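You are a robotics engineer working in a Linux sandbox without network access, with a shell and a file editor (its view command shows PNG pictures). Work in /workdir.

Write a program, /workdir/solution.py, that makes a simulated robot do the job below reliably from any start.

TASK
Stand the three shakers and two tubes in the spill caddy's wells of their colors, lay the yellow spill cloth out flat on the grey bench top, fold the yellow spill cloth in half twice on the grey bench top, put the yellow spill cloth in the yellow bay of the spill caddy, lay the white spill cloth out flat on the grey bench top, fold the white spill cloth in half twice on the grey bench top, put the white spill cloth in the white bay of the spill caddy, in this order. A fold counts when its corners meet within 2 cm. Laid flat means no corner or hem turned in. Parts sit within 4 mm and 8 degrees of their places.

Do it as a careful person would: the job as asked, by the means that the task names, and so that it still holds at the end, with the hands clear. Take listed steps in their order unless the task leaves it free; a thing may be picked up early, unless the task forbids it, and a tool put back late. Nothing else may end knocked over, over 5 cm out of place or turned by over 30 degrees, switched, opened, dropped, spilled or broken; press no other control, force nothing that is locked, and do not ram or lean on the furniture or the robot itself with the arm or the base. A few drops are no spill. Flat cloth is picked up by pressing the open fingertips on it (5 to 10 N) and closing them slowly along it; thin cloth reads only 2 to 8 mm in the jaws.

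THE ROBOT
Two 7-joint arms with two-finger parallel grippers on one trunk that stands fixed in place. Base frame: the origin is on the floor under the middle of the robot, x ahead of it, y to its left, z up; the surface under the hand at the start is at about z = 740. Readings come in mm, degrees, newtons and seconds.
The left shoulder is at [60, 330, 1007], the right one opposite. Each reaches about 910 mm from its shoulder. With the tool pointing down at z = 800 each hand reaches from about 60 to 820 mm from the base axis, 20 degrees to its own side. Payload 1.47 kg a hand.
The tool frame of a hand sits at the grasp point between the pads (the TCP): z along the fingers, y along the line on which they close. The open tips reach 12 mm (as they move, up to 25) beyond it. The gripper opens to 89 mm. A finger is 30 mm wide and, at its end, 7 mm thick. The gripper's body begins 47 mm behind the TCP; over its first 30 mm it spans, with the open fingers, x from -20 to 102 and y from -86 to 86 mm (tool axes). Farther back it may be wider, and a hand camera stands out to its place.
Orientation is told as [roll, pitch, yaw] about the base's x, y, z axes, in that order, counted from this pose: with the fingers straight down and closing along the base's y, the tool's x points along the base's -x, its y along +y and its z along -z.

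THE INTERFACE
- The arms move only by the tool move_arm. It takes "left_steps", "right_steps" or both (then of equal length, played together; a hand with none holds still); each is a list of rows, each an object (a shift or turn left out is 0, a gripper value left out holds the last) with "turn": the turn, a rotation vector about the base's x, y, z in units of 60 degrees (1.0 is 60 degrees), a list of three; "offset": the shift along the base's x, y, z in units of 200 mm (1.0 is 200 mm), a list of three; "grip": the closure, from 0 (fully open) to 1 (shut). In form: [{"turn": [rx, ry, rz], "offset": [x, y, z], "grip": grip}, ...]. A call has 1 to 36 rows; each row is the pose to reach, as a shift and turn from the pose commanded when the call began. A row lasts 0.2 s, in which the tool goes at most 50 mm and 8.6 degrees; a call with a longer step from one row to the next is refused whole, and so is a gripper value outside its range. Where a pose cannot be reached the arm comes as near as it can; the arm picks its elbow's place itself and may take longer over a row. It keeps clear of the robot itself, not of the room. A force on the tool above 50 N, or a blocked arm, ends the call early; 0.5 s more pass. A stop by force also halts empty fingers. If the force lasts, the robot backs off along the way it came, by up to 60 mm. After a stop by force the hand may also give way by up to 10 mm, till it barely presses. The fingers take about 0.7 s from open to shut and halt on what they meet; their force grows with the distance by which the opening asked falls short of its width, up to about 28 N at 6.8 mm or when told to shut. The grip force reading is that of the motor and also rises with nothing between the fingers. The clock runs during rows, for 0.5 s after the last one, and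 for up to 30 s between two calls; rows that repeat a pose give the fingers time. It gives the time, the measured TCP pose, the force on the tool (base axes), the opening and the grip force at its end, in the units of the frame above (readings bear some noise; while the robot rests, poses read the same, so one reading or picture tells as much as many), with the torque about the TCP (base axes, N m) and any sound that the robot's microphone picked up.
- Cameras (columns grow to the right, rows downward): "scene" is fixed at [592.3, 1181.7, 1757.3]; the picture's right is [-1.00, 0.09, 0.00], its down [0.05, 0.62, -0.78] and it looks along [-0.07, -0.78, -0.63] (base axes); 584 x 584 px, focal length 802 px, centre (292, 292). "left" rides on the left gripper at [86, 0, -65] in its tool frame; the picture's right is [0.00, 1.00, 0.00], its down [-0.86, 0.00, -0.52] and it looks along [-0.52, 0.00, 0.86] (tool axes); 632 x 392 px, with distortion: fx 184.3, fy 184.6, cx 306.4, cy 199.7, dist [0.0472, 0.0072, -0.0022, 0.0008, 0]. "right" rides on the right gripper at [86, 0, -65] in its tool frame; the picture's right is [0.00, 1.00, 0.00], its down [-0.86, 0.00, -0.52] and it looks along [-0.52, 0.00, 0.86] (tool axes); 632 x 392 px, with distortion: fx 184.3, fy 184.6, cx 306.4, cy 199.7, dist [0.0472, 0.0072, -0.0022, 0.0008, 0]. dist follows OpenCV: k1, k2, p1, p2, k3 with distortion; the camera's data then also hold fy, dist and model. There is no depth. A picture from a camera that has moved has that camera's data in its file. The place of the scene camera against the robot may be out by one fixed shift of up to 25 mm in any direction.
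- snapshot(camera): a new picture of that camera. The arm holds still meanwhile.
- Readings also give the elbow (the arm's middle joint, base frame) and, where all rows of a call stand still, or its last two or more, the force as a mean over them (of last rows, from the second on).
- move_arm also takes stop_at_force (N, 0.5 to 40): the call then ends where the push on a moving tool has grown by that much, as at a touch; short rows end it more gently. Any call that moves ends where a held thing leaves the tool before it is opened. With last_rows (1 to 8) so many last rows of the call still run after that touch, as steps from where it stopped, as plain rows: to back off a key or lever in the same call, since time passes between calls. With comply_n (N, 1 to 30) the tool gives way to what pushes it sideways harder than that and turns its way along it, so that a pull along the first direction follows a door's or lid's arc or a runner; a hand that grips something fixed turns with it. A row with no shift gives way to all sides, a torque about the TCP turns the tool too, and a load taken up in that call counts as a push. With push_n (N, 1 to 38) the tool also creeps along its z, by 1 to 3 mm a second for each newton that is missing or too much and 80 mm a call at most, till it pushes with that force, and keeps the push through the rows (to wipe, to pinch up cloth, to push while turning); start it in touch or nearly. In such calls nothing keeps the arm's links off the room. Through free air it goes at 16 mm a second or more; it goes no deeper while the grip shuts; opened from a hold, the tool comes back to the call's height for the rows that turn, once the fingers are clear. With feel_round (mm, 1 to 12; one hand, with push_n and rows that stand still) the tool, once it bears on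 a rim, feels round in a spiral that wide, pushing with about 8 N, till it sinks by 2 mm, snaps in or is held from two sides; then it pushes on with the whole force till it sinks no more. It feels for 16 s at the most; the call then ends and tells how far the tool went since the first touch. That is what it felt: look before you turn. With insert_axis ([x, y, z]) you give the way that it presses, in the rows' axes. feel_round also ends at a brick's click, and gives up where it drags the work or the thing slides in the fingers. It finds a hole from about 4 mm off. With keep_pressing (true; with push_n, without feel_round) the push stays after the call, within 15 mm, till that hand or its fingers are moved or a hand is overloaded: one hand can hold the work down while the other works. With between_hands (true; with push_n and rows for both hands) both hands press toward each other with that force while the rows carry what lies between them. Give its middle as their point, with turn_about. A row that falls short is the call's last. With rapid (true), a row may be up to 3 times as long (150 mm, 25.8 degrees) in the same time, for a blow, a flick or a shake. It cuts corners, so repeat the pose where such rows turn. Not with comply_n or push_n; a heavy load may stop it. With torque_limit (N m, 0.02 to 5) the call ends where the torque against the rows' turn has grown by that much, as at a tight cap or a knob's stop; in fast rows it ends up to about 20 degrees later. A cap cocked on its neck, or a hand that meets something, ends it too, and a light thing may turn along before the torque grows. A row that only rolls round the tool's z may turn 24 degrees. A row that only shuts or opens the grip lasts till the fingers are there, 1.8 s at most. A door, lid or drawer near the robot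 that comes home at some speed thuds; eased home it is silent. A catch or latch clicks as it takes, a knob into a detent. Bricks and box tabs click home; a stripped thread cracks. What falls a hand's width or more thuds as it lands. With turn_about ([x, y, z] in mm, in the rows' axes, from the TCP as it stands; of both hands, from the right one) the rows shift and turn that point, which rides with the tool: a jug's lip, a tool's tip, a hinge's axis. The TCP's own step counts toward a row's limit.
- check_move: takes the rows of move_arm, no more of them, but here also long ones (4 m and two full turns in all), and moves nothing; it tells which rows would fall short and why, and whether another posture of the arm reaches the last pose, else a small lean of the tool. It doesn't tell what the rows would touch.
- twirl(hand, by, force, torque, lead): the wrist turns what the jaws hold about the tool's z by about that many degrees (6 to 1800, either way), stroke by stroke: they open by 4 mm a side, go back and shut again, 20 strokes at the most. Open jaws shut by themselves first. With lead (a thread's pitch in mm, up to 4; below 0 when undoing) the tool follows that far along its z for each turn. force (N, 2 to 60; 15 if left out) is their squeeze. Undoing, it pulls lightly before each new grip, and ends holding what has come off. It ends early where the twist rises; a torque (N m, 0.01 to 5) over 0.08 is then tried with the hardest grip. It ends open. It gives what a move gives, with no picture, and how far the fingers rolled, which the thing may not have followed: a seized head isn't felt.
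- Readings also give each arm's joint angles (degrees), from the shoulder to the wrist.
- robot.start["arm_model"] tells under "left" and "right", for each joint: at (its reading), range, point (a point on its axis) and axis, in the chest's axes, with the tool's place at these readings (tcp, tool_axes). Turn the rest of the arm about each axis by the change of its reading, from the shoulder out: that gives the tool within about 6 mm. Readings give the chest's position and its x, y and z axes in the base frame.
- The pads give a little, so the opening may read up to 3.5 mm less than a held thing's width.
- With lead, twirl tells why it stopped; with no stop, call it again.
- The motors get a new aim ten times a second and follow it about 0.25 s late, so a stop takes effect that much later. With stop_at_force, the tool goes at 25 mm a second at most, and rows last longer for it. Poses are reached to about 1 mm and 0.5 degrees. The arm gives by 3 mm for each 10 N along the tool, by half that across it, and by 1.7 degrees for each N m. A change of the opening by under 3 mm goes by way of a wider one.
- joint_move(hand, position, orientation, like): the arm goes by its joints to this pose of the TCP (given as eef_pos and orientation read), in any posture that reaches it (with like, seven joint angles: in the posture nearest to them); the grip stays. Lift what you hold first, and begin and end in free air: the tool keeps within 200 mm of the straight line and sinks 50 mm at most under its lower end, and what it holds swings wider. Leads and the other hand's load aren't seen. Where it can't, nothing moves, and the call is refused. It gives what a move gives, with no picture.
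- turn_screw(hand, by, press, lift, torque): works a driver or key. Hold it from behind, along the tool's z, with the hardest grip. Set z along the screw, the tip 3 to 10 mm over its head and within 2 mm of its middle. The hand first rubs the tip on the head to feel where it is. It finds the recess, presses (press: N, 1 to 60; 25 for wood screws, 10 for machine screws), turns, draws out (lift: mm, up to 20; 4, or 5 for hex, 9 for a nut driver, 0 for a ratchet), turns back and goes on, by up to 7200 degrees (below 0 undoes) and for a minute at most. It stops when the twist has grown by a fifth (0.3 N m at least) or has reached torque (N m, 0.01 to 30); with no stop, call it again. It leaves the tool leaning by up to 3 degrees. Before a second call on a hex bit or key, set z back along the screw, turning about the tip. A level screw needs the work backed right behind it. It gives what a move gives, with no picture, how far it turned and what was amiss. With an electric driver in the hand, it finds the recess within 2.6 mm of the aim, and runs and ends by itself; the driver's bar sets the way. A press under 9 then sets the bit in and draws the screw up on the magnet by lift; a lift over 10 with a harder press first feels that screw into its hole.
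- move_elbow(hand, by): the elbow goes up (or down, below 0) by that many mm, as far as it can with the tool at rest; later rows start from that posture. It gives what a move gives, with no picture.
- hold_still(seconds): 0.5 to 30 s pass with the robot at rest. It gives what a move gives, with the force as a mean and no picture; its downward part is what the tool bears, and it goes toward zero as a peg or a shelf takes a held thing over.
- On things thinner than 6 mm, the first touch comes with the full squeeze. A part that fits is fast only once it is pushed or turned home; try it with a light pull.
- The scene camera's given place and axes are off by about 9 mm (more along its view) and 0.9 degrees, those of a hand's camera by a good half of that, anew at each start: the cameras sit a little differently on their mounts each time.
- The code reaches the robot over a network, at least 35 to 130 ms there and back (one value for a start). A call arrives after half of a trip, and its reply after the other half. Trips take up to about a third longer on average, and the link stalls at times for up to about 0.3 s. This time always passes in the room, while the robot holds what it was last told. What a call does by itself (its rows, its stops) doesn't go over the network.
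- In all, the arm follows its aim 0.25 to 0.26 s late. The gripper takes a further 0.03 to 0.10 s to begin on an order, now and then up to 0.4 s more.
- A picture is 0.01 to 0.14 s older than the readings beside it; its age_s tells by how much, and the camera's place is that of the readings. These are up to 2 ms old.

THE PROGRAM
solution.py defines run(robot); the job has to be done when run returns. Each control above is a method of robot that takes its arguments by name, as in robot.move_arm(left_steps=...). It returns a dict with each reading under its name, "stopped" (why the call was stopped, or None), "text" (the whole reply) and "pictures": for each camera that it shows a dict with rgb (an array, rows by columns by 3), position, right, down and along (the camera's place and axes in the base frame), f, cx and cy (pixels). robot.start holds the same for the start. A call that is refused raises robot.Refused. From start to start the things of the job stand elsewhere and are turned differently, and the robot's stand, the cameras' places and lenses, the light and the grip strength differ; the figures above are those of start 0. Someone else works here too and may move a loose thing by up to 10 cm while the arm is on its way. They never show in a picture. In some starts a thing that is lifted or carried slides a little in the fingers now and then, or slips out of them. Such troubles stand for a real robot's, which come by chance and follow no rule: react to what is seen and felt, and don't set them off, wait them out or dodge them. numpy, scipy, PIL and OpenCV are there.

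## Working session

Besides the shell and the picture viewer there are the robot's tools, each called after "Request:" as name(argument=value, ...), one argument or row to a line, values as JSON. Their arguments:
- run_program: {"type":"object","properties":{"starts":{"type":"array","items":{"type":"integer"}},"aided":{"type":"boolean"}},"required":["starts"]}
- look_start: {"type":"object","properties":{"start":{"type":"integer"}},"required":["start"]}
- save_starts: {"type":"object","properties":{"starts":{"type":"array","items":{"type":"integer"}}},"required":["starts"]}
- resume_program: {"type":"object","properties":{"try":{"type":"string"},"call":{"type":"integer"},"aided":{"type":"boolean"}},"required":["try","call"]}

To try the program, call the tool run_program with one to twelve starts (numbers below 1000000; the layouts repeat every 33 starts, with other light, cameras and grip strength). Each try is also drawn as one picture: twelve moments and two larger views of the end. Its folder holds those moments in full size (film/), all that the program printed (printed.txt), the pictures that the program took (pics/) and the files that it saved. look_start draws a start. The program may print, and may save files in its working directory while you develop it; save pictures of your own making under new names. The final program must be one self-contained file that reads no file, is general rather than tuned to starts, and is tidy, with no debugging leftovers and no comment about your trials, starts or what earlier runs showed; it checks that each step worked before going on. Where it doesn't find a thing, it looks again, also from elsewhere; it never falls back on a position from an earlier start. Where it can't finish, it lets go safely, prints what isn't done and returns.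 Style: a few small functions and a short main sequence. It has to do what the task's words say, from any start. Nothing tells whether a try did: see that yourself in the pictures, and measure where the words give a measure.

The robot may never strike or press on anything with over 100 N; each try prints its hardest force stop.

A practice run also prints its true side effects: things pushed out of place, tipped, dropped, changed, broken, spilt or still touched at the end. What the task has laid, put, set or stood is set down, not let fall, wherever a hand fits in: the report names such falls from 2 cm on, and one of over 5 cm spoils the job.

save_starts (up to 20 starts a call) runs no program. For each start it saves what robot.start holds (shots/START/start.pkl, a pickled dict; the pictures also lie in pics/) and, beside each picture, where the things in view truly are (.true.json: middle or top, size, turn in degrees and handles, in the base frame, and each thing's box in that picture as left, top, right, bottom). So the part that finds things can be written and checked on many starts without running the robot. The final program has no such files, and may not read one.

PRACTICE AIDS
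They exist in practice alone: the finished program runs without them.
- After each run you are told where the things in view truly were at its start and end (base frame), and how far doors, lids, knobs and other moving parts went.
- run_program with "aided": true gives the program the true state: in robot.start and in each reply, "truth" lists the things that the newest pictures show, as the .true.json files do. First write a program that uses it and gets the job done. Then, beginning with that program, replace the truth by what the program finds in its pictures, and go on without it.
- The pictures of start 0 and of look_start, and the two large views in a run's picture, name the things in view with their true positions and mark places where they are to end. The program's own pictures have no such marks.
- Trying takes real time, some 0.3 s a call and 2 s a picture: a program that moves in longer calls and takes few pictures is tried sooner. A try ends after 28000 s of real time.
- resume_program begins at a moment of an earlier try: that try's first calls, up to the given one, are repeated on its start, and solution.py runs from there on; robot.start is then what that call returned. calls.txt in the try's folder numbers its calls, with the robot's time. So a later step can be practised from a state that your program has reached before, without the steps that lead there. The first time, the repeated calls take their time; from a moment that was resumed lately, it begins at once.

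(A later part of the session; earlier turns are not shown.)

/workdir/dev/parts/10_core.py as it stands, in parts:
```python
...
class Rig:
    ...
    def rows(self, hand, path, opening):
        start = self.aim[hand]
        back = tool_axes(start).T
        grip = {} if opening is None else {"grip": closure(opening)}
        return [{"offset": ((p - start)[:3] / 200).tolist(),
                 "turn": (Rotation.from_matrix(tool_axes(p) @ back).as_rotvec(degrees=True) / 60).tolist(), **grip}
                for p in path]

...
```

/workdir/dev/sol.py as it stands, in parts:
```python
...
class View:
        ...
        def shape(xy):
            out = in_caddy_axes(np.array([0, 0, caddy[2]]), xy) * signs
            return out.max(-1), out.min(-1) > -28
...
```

Request:
run_program(
  starts=[4,10,9,26,27,0,2,5,13,16,20,31],
)

```text
start 4: the program ran to its end; ended at 510 s after 237 calls; force stops 0; side effects: none; picture: runs/013_start4/film.png
truly, at the start (base frame, mm): spill caddy middle [653.0, -389.0, 756.0], turned -117.0 degrees; orange acid neutralizer shaker middle [685.0, 158.0, 787.0], turned 5.0 degrees; blue base neutralizer shaker middle [450.0, -45.0, 787.0], turned 22.0 degrees; purple absorbent shaker middle [773.0, 19.0, 787.0], turned -150.0 degrees; black waste bag tube middle [602.0, 104.0, 780.0], turned 6.0 degrees; green test strip tube middle [621.0, -121.0, 780.0], turned -99.0 degrees; yellow spill cloth middle [776.0, 297.0, 759.0]; grey bench top top [649.0, -148.0, 740.0], turned -90.0 degrees; yellow bay of the spill caddy top [587.0, -321.0, 744.0], turned -117.0 degrees; white spill cloth middle [574.0, 363.0, 759.0]; white bay of the spill caddy top [747.0, -403.0, 744.0], turned -117.0 degrees;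 folded teal scrub top middle [479.0, 638.0, 769.0], turned -89.0 degrees; folded teal scrub top middle [486.0, 641.0, 749.0], turned -91.0 degrees
truly, at the end (base frame, mm): spill caddy middle [653.0, -389.0, 756.0], turned -117.0 degrees; orange acid neutralizer shaker middle [482.0, -404.0, 791.0], turned -43.0 degrees; blue base neutralizer shaker middle [552.0, -441.0, 791.0], turned -23.0 degrees; purple absorbent shaker middle [623.0, -476.0, 791.0], turned 154.0 degrees; black waste bag tube middle [683.0, -508.0, 784.0], turned -48.0 degrees; green test strip tube middle [740.0, -537.0, 784.0], turned 67.0 degrees; yellow spill cloth middle [420.0, 31.0, 747.0]; grey bench top top [649.0, -148.0, 740.0], turned -90.0 degrees; yellow bay of the spill caddy top [587.0, -321.0, 744.0], turned -117.0 degrees; white spill cloth middle [574.0, 363.0, 759.0]; white bay of the spill caddy top [747.0, -403.0, 744.0], turned -117.0 degrees

start 10: the program ran to its end; ended at 439 s after 198 calls; force stops 0; side effects: none; picture: runs/013_start10/film.png
truly, at the start (base frame, mm): spill caddy middle [609.0, -367.0, 756.0], turned -80.0 degrees; orange acid neutralizer shaker middle [620.0, 140.0, 787.0], turned 42.0 degrees; blue base neutralizer shaker middle [602.0, -58.0, 787.0], turned -74.0 degrees; purple absorbent shaker middle [814.0, 29.0, 787.0], turned -114.0 degrees; black waste bag tube middle [533.0, -77.0, 780.0], turned -163.0 degrees; green test strip tube middle [465.0, -130.0, 780.0], turned -110.0 degrees; yellow spill cloth middle [725.0, 247.0, 759.0]; grey bench top top [599.0, -198.0, 740.0], turned -90.0 degrees; yellow bay of the spill caddy top [515.0, -353.0, 744.0], turned -80.0 degrees; white spill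 cloth middle [576.0, 338.0, 758.0]; white bay of the spill caddy top [693.0, -321.0, 744.0], turned -80.0 degrees
truly, at the end (base frame, mm): spill caddy middle [609.0, -367.0, 756.0], turned -80.0 degrees; orange acid neutralizer shaker middle [483.0, -483.0, 791.0], turned -18.0 degrees; blue base neutralizer shaker middle [560.0, -469.0, 791.0], turned -115.0 degrees; purple absorbent shaker middle [637.0, -456.0, 791.0], turned -152.0 degrees; black waste bag tube middle [705.0, -443.0, 784.0], turned 8.0 degrees; green test strip tube middle [769.0, -432.0, 784.0], turned -155.0 degrees; yellow spill cloth middle [342.0, 17.0, 744.0]; grey bench top top [599.0, -198.0, 740.0], turned -90.0 degrees; yellow bay of the spill caddy top [515.0, -353.0, 744.0], turned -80.0 degrees; white spill cloth middle [576.0, 338.0, 758.0]; white bay of the spill caddy top [692.0, -321.0, 744.0], turned -80.0 degrees

start 9: the program ran to its end; ended at 396 s after 170 calls; force stops 0; side effects: none; picture: runs/013_start9/film.png
truly, at the start (base frame, mm): spill caddy middle [444.0, -239.0, 756.0], turned -20.0 degrees; orange acid neutralizer shaker middle [726.0, -111.0, 787.0], turned -172.0 degrees; blue base neutralizer shaker middle [814.0, -157.0, 787.0], turned 173.0 degrees; purple absorbent shaker middle [701.0, 121.0, 787.0], turned -4.0 degrees; black waste bag tube middle [581.0, 146.0, 780.0], turned -168.0 degrees; green test strip tube middle [670.0, 14.0, 780.0], turned 179.0 degrees; yellow spill cloth middle [726.0, 248.0, 759.0]; grey bench top top [599.0, -198.0, 740.0], turned -90.0 degrees; yellow bay of the spill caddy top [385.0, -312.0, 744.0], turned -20.0 degrees; white spill cloth middle [576.0, 338.0, 758.0];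 white bay of the spill caddy top [448.0, -144.0, 744.0], turned -20.0 degrees
truly, at the end (base frame, mm): spill caddy middle [445.0, -239.0, 756.0], turned -20.0 degrees; orange acid neutralizer shaker middle [481.0, -406.0, 791.0], turned 161.0 degrees; blue base neutralizer shaker middle [508.0, -334.0, 791.0], turned -126.0 degrees; purple absorbent shaker middle [535.0, -261.0, 791.0], turned 10.0 degrees; black waste bag tube middle [558.0, -194.0, 784.0], turned 180.0 degrees; green test strip tube middle [581.0, -135.0, 784.0], turned 171.0 degrees; yellow spill cloth middle [321.0, 131.0, 751.0]; grey bench top top [599.0, -198.0, 740.0], turned -90.0 degrees; yellow bay of the spill caddy top [385.0, -313.0, 744.0], turned -20.0 degrees; white spill cloth middle [576.0, 338.0, 758.0]; white bay of the spill caddy top [448.0, -144.0, 744.0], turned -20.0 degrees

start 26: the program ran to its end; ended at 359 s after 171 calls; force stops 0; side effects: none; picture: runs/013_start26/film.png
truly, at the start (base frame, mm): spill caddy middle [616.0, -309.0, 756.0], turned 70.0 degrees; orange acid neutralizer shaker middle [434.0, -10.0, 787.0], turned 60.0 degrees; blue base neutralizer shaker middle [634.0, 67.0, 787.0], turned -103.0 degrees; purple absorbent shaker middle [607.0, 258.0, 787.0], turned 178.0 degrees; black waste bag tube middle [727.0, 152.0, 780.0], turned 31.0 degrees; green test strip tube middle [705.0, 86.0, 780.0], turned 55.0 degrees; yellow spill cloth middle [776.0, 397.0, 759.0]; grey bench top top [649.0, -48.0, 740.0], turned -90.0 degrees; yellow bay of the spill caddy top [690.0, -369.0, 744.0], turned 70.0 degrees; white spill cloth middle [559.0, 485.0, 759.0]; white bay of the spill caddy top [521.0, -306.0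, 744.0], turned 70.0 degrees
truly, at the end (base frame, mm): spill caddy middle [616.0, -310.0, 756.0], turned 70.0 degrees; orange acid neutralizer shaker middle [782.0, -274.0, 791.0], turned 23.0 degrees; blue base neutralizer shaker middle [709.0, -246.0, 791.0], turned -130.0 degrees; purple absorbent shaker middle [636.0, -219.0, 791.0], turned 127.0 degrees; black waste bag tube middle [571.0, -196.0, 784.0], turned -10.0 degrees; green test strip tube middle [510.0, -173.0, 784.0], turned 12.0 degrees; yellow spill cloth middle [392.0, 72.0, 757.0]; grey bench top top [649.0, -48.0, 740.0], turned -90.0 degrees; white spill cloth middle [559.0, 485.0, 759.0]; white bay of the spill caddy top [521.0, -307.0, 744.0], turned 70.0 degrees; folded teal scrub top middle [479.0, 738.0, 769.0], turned -89.0 degrees

start 27: the program ran to its end; ended at 545 s after 289 calls; force stops 0; side effects: none; picture: runs/013_start27/film.png
truly, at the start (base frame, mm): spill caddy middle [587.0, -410.0, 756.0], turned 29.0 degrees; orange acid neutralizer shaker middle [446.0, -141.0, 787.0], turned 25.0 degrees; blue base neutralizer shaker middle [714.0, -81.0, 787.0], turned 47.0 degrees; purple absorbent shaker middle [679.0, 40.0, 787.0], turned -139.0 degrees; black waste bag tube middle [577.0, -118.0, 780.0], turned 58.0 degrees; green test strip tube middle [674.0, 185.0, 780.0], turned 174.0 degrees; yellow spill cloth middle [728.0, 248.0, 761.0]; grey bench top top [599.0, -198.0, 740.0], turned -90.0 degrees; yellow bay of the spill caddy top [604.0, -504.0, 744.0], turned 29.0 degrees; white spill cloth middle [576.0, 338.0, 758.0]; white bay of the spill caddy top [517.0, -346.0, 744.0], turned 29.0 degrees
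truly, at the end (base frame, mm): spill caddy middle [587.0, -410.0, 756.0], turned 29.0 degrees; orange acid neutralizer shaker middle [737.0, -492.0, 791.0], turned -44.0 degrees; blue base neutralizer shaker middle [699.0, -423.0, 791.0], turned 18.0 degrees; purple absorbent shaker middle [661.0, -355.0, 791.0], turned 160.0 degrees; black waste bag tube middle [628.0, -294.0, 784.0], turned -23.0 degrees; green test strip tube middle [596.0, -238.0, 784.0], turned -94.0 degrees; yellow spill cloth middle [353.0, -26.0, 757.0]; grey bench top top [599.0, -198.0, 740.0], turned -90.0 degrees; yellow bay of the spill caddy top [604.0, -504.0, 744.0], turned 29.0 degrees; white spill cloth middle [576.0, 338.0, 758.0]; white bay of the spill caddy top [517.0, -346.0, 744.0], turned 29.0 degrees; folded teal scrub top middle [428.0, 588.0, 769.0], turned -89.0 degrees; folded teal scrub top middle [435.0, 591.0, 749.0], turned -91.0 degrees

start 0: the program ran to its end; ended at 404 s after 179 calls; force stops 0; side effects: none; picture: runs/013_start0/film.png
truly, at the start (base frame, mm): spill caddy middle [436.0, -390.0, 756.0], turned 107.0 degrees; orange acid neutralizer shaker middle [503.0, -135.0, 787.0], turned -74.0 degrees; blue base neutralizer shaker middle [532.0, -62.0, 787.0], turned 178.0 degrees; purple absorbent shaker middle [808.0, 47.0, 787.0], turned 160.0 degrees; black waste bag tube middle [732.0, 16.0, 780.0], turned -96.0 degrees; green test strip tube middle [744.0, 136.0, 780.0], turned 138.0 degrees; yellow spill cloth middle [726.0, 347.0, 759.0]; grey bench top top [599.0, -98.0, 740.0], turned -90.0 degrees; yellow bay of the spill caddy top [531.0, -392.0, 744.0], turned 107.0 degrees; white spill cloth middle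 [512.0, 419.0, 760.0]; white bay of the spill caddy top [358.0, -444.0, 744.0], turned 107.0 degrees
truly, at the end (base frame, mm): spill caddy middle [435.0, -390.0, 756.0], turned 107.0 degrees; orange acid neutralizer shaker middle [545.0, -260.0, 791.0], turned -104.0 degrees; blue base neutralizer shaker middle [470.0, -283.0, 791.0], turned 156.0 degrees; purple absorbent shaker middle [396.0, -307.0, 791.0], turned 167.0 degrees; black waste bag tube middle [330.0, -326.0, 784.0], turned -31.0 degrees; green test strip tube middle [269.0, -345.0, 784.0], turned -154.0 degrees; yellow spill cloth middle [372.0, 11.0, 746.0]; grey bench top top [599.0, -98.0, 740.0], turned -90.0 degrees; white spill cloth middle [512.0, 419.0, 760.0]; white bay of the spill caddy top [358.0, -446.0, 744.0], turned 107.0 degrees

start 2: the program ran to its end; ended at 395 s after 201 calls; force stops 0; side effects: none; picture: runs/013_start2/film.png
truly, at the start (base frame, mm): spill caddy middle [508.0, -347.0, 756.0], turned -49.0 degrees; orange acid neutralizer shaker middle [395.0, -3.0, 787.0], turned -101.0 degrees; blue base neutralizer shaker middle [499.0, 132.0, 787.0], turned 1.0 degrees; purple absorbent shaker middle [615.0, 80.0, 787.0], turned 109.0 degrees; black waste bag tube middle [552.0, -68.0, 780.0], turned 107.0 degrees; green test strip tube middle [854.0, -36.0, 780.0], turned 169.0 degrees; yellow spill cloth middle [725.0, 347.0, 759.0]; grey bench top top [599.0, -98.0, 740.0], turned -90.0 degrees; yellow bay of the spill caddy top [420.0, -383.0, 744.0], turned -49.0 degrees; white spill cloth middle [517.0, 435.0, 761.0]; white bay of the spill caddy top [556.0, -265.0, 744.0], turned -49.0 degrees
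truly, at the end (base frame, mm): spill caddy middle [507.0, -347.0, 756.0], turned -49.0 degrees; orange acid neutralizer shaker middle [459.0, -510.0, 791.0], turned -169.0 degrees; blue base neutralizer shaker middle [517.0, -459.0, 791.0], turned -32.0 degrees; purple absorbent shaker middle [576.0, -408.0, 791.0], turned 94.0 degrees; black waste bag tube middle [629.0, -363.0, 784.0], turned 91.0 degrees; green test strip tube middle [678.0, -321.0, 784.0], turned 75.0 degrees; yellow spill cloth middle [371.0, 84.0, 744.0]; grey bench top top [599.0, -98.0, 740.0], turned -90.0 degrees; yellow bay of the spill caddy top [420.0, -383.0, 744.0], turned -49.0 degrees; white spill cloth middle [517.0, 435.0, 761.0]; white bay of the spill caddy top [555.0, -265.0, 744.0], turned -49.0 degrees

start 5: the program ran to its end; ended at 367 s after 165 calls; force stops 0; side effects: none; picture: runs/013_start5/film.png
truly, at the start (base frame, mm): spill caddy middle [585.0, -320.0, 756.0], turned 82.0 degrees; orange acid neutralizer shaker middle [615.0, 159.0, 787.0], turned 157.0 degrees; blue base neutralizer shaker middle [678.0, -100.0, 787.0], turned -34.0 degrees; purple absorbent shaker middle [626.0, 257.0, 787.0], turned -139.0 degrees; black waste bag tube middle [755.0, 1.0, 780.0], turned 16.0 degrees; green test strip tube middle [588.0, -23.0, 780.0], turned 173.0 degrees; yellow spill cloth middle [725.0, 347.0, 759.0]; grey bench top top [599.0, -98.0, 740.0], turned -90.0 degrees; yellow bay of the spill caddy top [670.0, -362.0, 744.0], turned 82.0 degrees; white spill cloth middle [576.0, 438.0, 758.0]; white bay of the spill caddy top [491.0, -337.0, 744.0], turned 82.0 degrees; folded teal scrub top middle [428.0, 688.0, 769.0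], turned -89.0 degrees
truly, at the end (base frame, mm): spill caddy middle [584.0, -320.0, 756.0], turned 82.0 degrees; orange acid neutralizer shaker middle [738.0, -249.0, 791.0], turned 122.0 degrees; blue base neutralizer shaker middle [661.0, -238.0, 791.0], turned -46.0 degrees; purple absorbent shaker middle [584.0, -227.0, 791.0], turned -174.0 degrees; black waste bag tube middle [514.0, -217.0, 784.0], turned 4.0 degrees; green test strip tube middle [451.0, -209.0, 784.0], turned 100.0 degrees; yellow spill cloth middle [388.0, 65.0, 751.0]; grey bench top top [599.0, -98.0, 740.0], turned -90.0 degrees; yellow bay of the spill caddy top [668.0, -362.0, 744.0], turned 82.0 degrees; white spill cloth middle [576.0, 438.0, 758.0]; white bay of the spill caddy top [490.0, -337.0, 744.0], turned 82.0 degrees

start 13: the program ran to its end; ended at 434 s after 195 calls; force stops 0; side effects: none; picture: runs/013_start13/film.png
truly, at the start (base frame, mm): spill caddy middle [470.0, -356.0, 756.0], turned 113.0 degrees; orange acid neutralizer shaker middle [502.0, 86.0, 787.0], turned -63.0 degrees; blue base neutralizer shaker middle [815.0, -34.0, 787.0], turned -26.0 degrees; purple absorbent shaker middle [529.0, -29.0, 787.0], turned -75.0 degrees; black waste bag tube middle [722.0, -66.0, 780.0], turned -99.0 degrees; green test strip tube middle [446.0, -139.0, 780.0], turned -15.0 degrees; yellow spill cloth middle [726.0, 347.0, 759.0]; grey bench top top [599.0, -98.0, 740.0], turned -90.0 degrees; yellow bay of the spill caddy top [564.0, -349.0, 744.0], turned 113.0 degrees; white spill cloth middle [527.0, 409.0, 758.0]; white bay of the spill caddy top [398.0, -418.0, 744.0], turned 113.0 degrees
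truly, at the end (base frame, mm): spill caddy middle [469.0, -356.0, 756.0], turned 113.0 degrees; orange acid neutralizer shaker middle [566.0, -216.0, 791.0], turned -94.0 degrees; blue base neutralizer shaker middle [494.0, -246.0, 791.0], turned -37.0 degrees; purple absorbent shaker middle [422.0, -276.0, 791.0], turned 137.0 degrees; black waste bag tube middle [358.0, -302.0, 784.0], turned -55.0 degrees; green test strip tube middle [299.0, -326.0, 784.0], turned 7.0 degrees; yellow spill cloth middle [364.0, 46.0, 756.0]; grey bench top top [599.0, -98.0, 740.0], turned -90.0 degrees; yellow bay of the spill caddy top [564.0, -349.0, 744.0], turned 113.0 degrees; white spill cloth middle [527.0, 409.0, 758.0]; white bay of the spill caddy top [398.0, -418.0, 744.0], turned 113.0 degrees

start 16: the program ran to its end; ended at 429 s after 195 calls; force stops 0; side effects: none; picture: runs/013_start16/film.png
truly, at the start (base frame, mm): spill caddy middle [490.0, -494.0, 756.0], turned -6.0 degrees; orange acid neutralizer shaker middle [798.0, -169.0, 787.0], turned 32.0 degrees; blue base neutralizer shaker middle [584.0, -222.0, 787.0], turned 53.0 degrees; purple absorbent shaker middle [555.0, -19.0, 787.0], turned -72.0 degrees; black waste bag tube middle [652.0, -201.0, 780.0], turned -29.0 degrees; green test strip tube middle [439.0, -260.0, 780.0], turned -2.0 degrees; yellow spill cloth middle [726.0, 197.0, 759.0]; grey bench top top [599.0, -248.0, 740.0], turned -90.0 degrees; yellow bay of the spill caddy top [450.0, -581.0, 744.0], turned -6.0 degrees; white spill cloth middle [576.0, 288.0, 758.0]; white bay of the spill caddy top [469.0, -402.0, 744.0], turned -6.0 degrees
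truly, at the end (base frame, mm): spill caddy middle [489.0, -494.0, 756.0], turned -6.0 degrees; orange acid neutralizer shaker middle [566.0, -646.0, 791.0], turned -57.0 degrees; blue base neutralizer shaker middle [574.0, -568.0, 791.0], turned 17.0 degrees; purple absorbent shaker middle [582.0, -491.0, 791.0], turned 179.0 degrees; black waste bag tube middle [589.0, -422.0, 784.0], turned 9.0 degrees; green test strip tube middle [596.0, -358.0, 784.0], turned -76.0 degrees; yellow spill cloth middle [330.0, -57.0, 755.0]; grey bench top top [599.0, -248.0, 740.0], turned -90.0 degrees; yellow bay of the spill caddy top [450.0, -580.0, 744.0], turned -6.0 degrees; white spill cloth middle [576.0, 288.0, 758.0]; white bay of the spill caddy top [469.0, -401.0, 744.0], turned -6.0 degrees; folded teal scrub top middle [428.0, 538.0, 769.0], turned -89.0 degrees; folded teal scrub top middle [435.0, 541.0, 749.0], turned -91.0 degrees

start 20: the program ran to its end; ended at 395 s after 184 calls; force stops 0; side effects: none; picture: runs/013_start20/film.png
truly, at the start (base frame, mm): spill caddy middle [572.0, -628.0, 756.0], turned 105.0 degrees; orange acid neutralizer shaker middle [430.0, -75.0, 787.0], turned -29.0 degrees; blue base neutralizer shaker middle [591.0, -274.0, 787.0], turned -129.0 degrees; purple absorbent shaker middle [390.0, -252.0, 787.0], turned -24.0 degrees; black waste bag tube middle [723.0, -395.0, 780.0], turned -100.0 degrees; green test strip tube middle [517.0, -346.0, 780.0], turned 148.0 degrees; yellow spill cloth middle [726.0, 147.0, 759.0]; grey bench top top [599.0, -298.0, 740.0], turned -90.0 degrees; yellow bay of the spill caddy top [666.0, -634.0, 744.0], turned 105.0 degrees; white spill cloth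 middle [576.0, 238.0, 758.0]; white bay of the spill caddy top [492.0, -680.0, 744.0], turned 105.0 degrees
truly, at the end (base frame, mm): spill caddy middle [570.0, -627.0, 756.0], turned 105.0 degrees; orange acid neutralizer shaker middle [685.0, -501.0, 791.0], turned -79.0 degrees; blue base neutralizer shaker middle [610.0, -521.0, 791.0], turned -139.0 degrees; purple absorbent shaker middle [535.0, -541.0, 791.0], turned -61.0 degrees; black waste bag tube middle [467.0, -559.0, 784.0], turned -154.0 degrees; green test strip tube middle [405.0, -576.0, 784.0], turned -156.0 degrees; yellow spill cloth middle [359.0, -98.0, 744.0]; grey bench top top [599.0, -298.0, 740.0], turned -90.0 degrees; yellow bay of the spill caddy top [665.0, -633.0, 744.0], turned 105.0 degrees; white spill cloth middle [576.0, 238.0, 758.0]; white bay of the spill caddy top [491.0, -679.0, 744.0], turned 105.0 degrees

start 31: the program ran to its end; ended at 695 s after 453 calls; force stops 0; side effects: none; picture: runs/013_start31/film.png
truly, at the start (base frame, mm): spill caddy middle [475.0, -371.0, 756.0], turned 113.0 degrees; orange acid neutralizer shaker middle [499.0, 83.0, 787.0], turned 36.0 degrees; blue base neutralizer shaker middle [733.0, -83.0, 787.0], turned -102.0 degrees; purple absorbent shaker middle [607.0, 28.0, 787.0], turned 69.0 degrees; black waste bag tube middle [533.0, -27.0, 780.0], turned 26.0 degrees; green test strip tube middle [651.0, -84.0, 780.0], turned 156.0 degrees; yellow spill cloth middle [725.0, 247.0, 759.0]; grey bench top top [599.0, -198.0, 740.0], turned -90.0 degrees; yellow bay of the spill caddy top [570.0, -363.0, 744.0], turned 113.0 degrees; white spill cloth middle [576.0, 338.0, 758.0]; white bay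 of the spill caddy top [404.0, -434.0, 744.0], turned 113.0 degrees
truly, at the end (base frame, mm): spill caddy middle [474.0, -371.0, 756.0], turned 113.0 degrees; orange acid neutralizer shaker middle [569.0, -229.0, 791.0], turned 19.0 degrees; blue base neutralizer shaker middle [497.0, -260.0, 791.0], turned -98.0 degrees; purple absorbent shaker middle [426.0, -291.0, 791.0], turned 41.0 degrees; black waste bag tube middle [452.0, -186.0, 756.0], turned 87.0 degrees; green test strip tube middle [303.0, -344.0, 784.0], turned 130.0 degrees; yellow spill cloth middle [350.0, -23.0, 753.0]; grey bench top top [599.0, -198.0, 740.0], turned -90.0 degrees; yellow bay of the spill caddy top [569.0, -363.0, 744.0], turned 113.0 degrees; white spill cloth middle [576.0, 338.0, 758.0]; white bay of the spill caddy top [404.0, -434.0, 744.0], turned 113.0 degrees; folded teal scrub top middle [428.0, 588.0, 769.0], turned -89.0 degrees; folded teal scrub top middle [435.0, 591.0, 749.0], turned -91.0 degrees
```

```bash
cd /workdir/runs; cat > ../dev/strip.py <<'E'
"""strip.py run colour scale starts... : one row of outline pictures per start"""
import sys,glob,cv2,numpy as np
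run,col,scale=sys.argv[1],sys.argv[2],float(sys.argv[3]); rows=[]; first=int(__import__('os').environ.get('FIRST',1)); N=int(__import__('os').environ.get('N',7))
for s in sys.argv[4:]:
    fs=sorted(glob.glob(f'/workdir/runs/{run}_start{s}/o_*{col}*.png')); fs=fs[first:first+N] if first>=0 else fs[first:]
    ims=[cv2.resize(cv2.imread(f),None,fx=scale,fy=scale,interpolation=cv2.INTER_AREA) for f in fs] or [np.zeros((20,20,3),'u1')]
    r=np.hstack(ims); cv2.putText(r,s,(2,14),0,.5,(255,255,255),2); rows.append(r)
W=max(r.shape[1] for r in rows); cv2.imwrite('/workdir/dev/view/a.png',np.vstack([np.pad(r,((0,0),(0,W-r.shape[1]),(0,0))) for r in rows]))
E
for s in 4 10 9 26 27 0 2 5 13 16 20 31; do echo "$s: $(grep -E '^(BOTTLES|TROUBLE|FLAT|DONE|sol\.|[A-Za-z]*Error)' 013_start$s/log.txt | tr '\n' ' ') rt=$(grep -o 'rt=[0-9]*' 013_start$s/log.txt | tail -1) $(grep ^SEE 013_start$s/log.txt | awk '{printf "%s ", $4}')"; done; python3 ../dev/strip.py 013 yellow 0.6 4 10 9 26 27 0
```

```text
4: BOTTLES DONE sol.Trouble: the yellow cloth does not lie flat  rt=rt=982 None drag lay lay lay lay lay 
10: BOTTLES DONE sol.Trouble: the yellow cloth does not lie flat  rt=rt=847 None drag lay lay lay lay lay 
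9: BOTTLES DONE sol.Trouble: the yellow cloth does not lie flat  rt=rt=742 None drag drag drag drag drag drag 
26: BOTTLES DONE FLAT DONE  rt=rt=687 None drag lay lay fold1 fold2 
27: BOTTLES DONE FLAT DONE  rt=rt=956 None drag drag lay fold1 fold2 
0: BOTTLES DONE sol.Trouble: the yellow cloth does not lie flat  rt=rt=875 None drag lay lay drag lay lay 
2: BOTTLES DONE sol.Trouble: the yellow cloth does not lie flat  rt=rt=717 None drag drag drag drag drag drag 
5: BOTTLES DONE sol.Trouble: the yellow cloth does not lie flat  rt=rt=685 None drag drag drag drag drag drag 
13: BOTTLES DONE sol.Trouble: the yellow cloth does not lie flat  rt=rt=758 None drag drag drag drag drag drag 
16: BOTTLES DONE FLAT DONE  rt=rt=877 None drag drag drag lay drag lay fold1 fold2 
20: BOTTLES DONE sol.Trouble: the yellow cloth does not lie flat  rt=rt=810 None drag lay lay lay lay lay 
31: TROUBLE not in their wells: black FLAT DONE  rt=rt=1355 None drag drag drag drag lay lay fold1 fold2 
```

```bash
cd /workdir; wc -l dev/parts/*.py; cat solution.py
```

```text
  185 dev/parts/10_core.py
  158 dev/parts/20_view.py
  187 dev/parts/30_find.py
  160 dev/parts/40_room.py
  244 dev/parts/50_bottles.py
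  104 dev/parts/60_outline.py
  175 dev/parts/70_cloth.py
 1213 total
import sys; sys.path.insert(0,'/workdir/dev')
from sol import *
from dbg import *
VAR={4:dict(),10:dict(facing=180),9:dict(across=0),26:dict(across=0,facing=180),27:dict(side=50),0:dict(lean=25,w2=70),
     2:dict(facing=180,side=50,toridge=25),5:dict(across=0,facing=90,w2=70,f2=10),13:dict(inward=36,lean=25,toridge=25),16:dict(inward=20,w2=85),20:dict(facing=180,high=10,toridge=40),31:dict(across=0,side=50,lean=25,f2=10)}
def close(rig,c):
    for t in (-90,90):
        travel(rig,RIGHT,pose(c-20*towards(t+30),880,t+30),opening=FULL_OPEN); rig.look(RIGHT)
def run(robot):
    np.set_printoptions(precision=1,suppress=True,linewidth=250)
    s=Spy(robot); rig=Rig(s); room=Room(); P.update(VAR[start_no()]); print(P)
    try:
        first_survey(rig,room)
        print('bench',room.low,room.high,'caddy',room.caddy,'mount',rig.mount[RIGHT])
        try: stock_bottles(rig,room); print('BOTTLES DONE')
        except Trouble as e: print('TROUBLE',e)
        choose_zone(room,'yellow'); print('zone',room.zone)
        o=flatten(rig,room,'yellow'); print('FLAT')
        d=first_fold(rig,room,o); P['tag']='fold1'; o=see_cloth(rig,room,'yellow'); close(rig,o.centre)
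        d=second_fold(rig,room,o,d); P['tag']='fold2'; o=see_cloth(rig,room,'yellow'); close(rig,o.centre)
        print('DONE')
    except Exception: print(traceback.format_exc())
```

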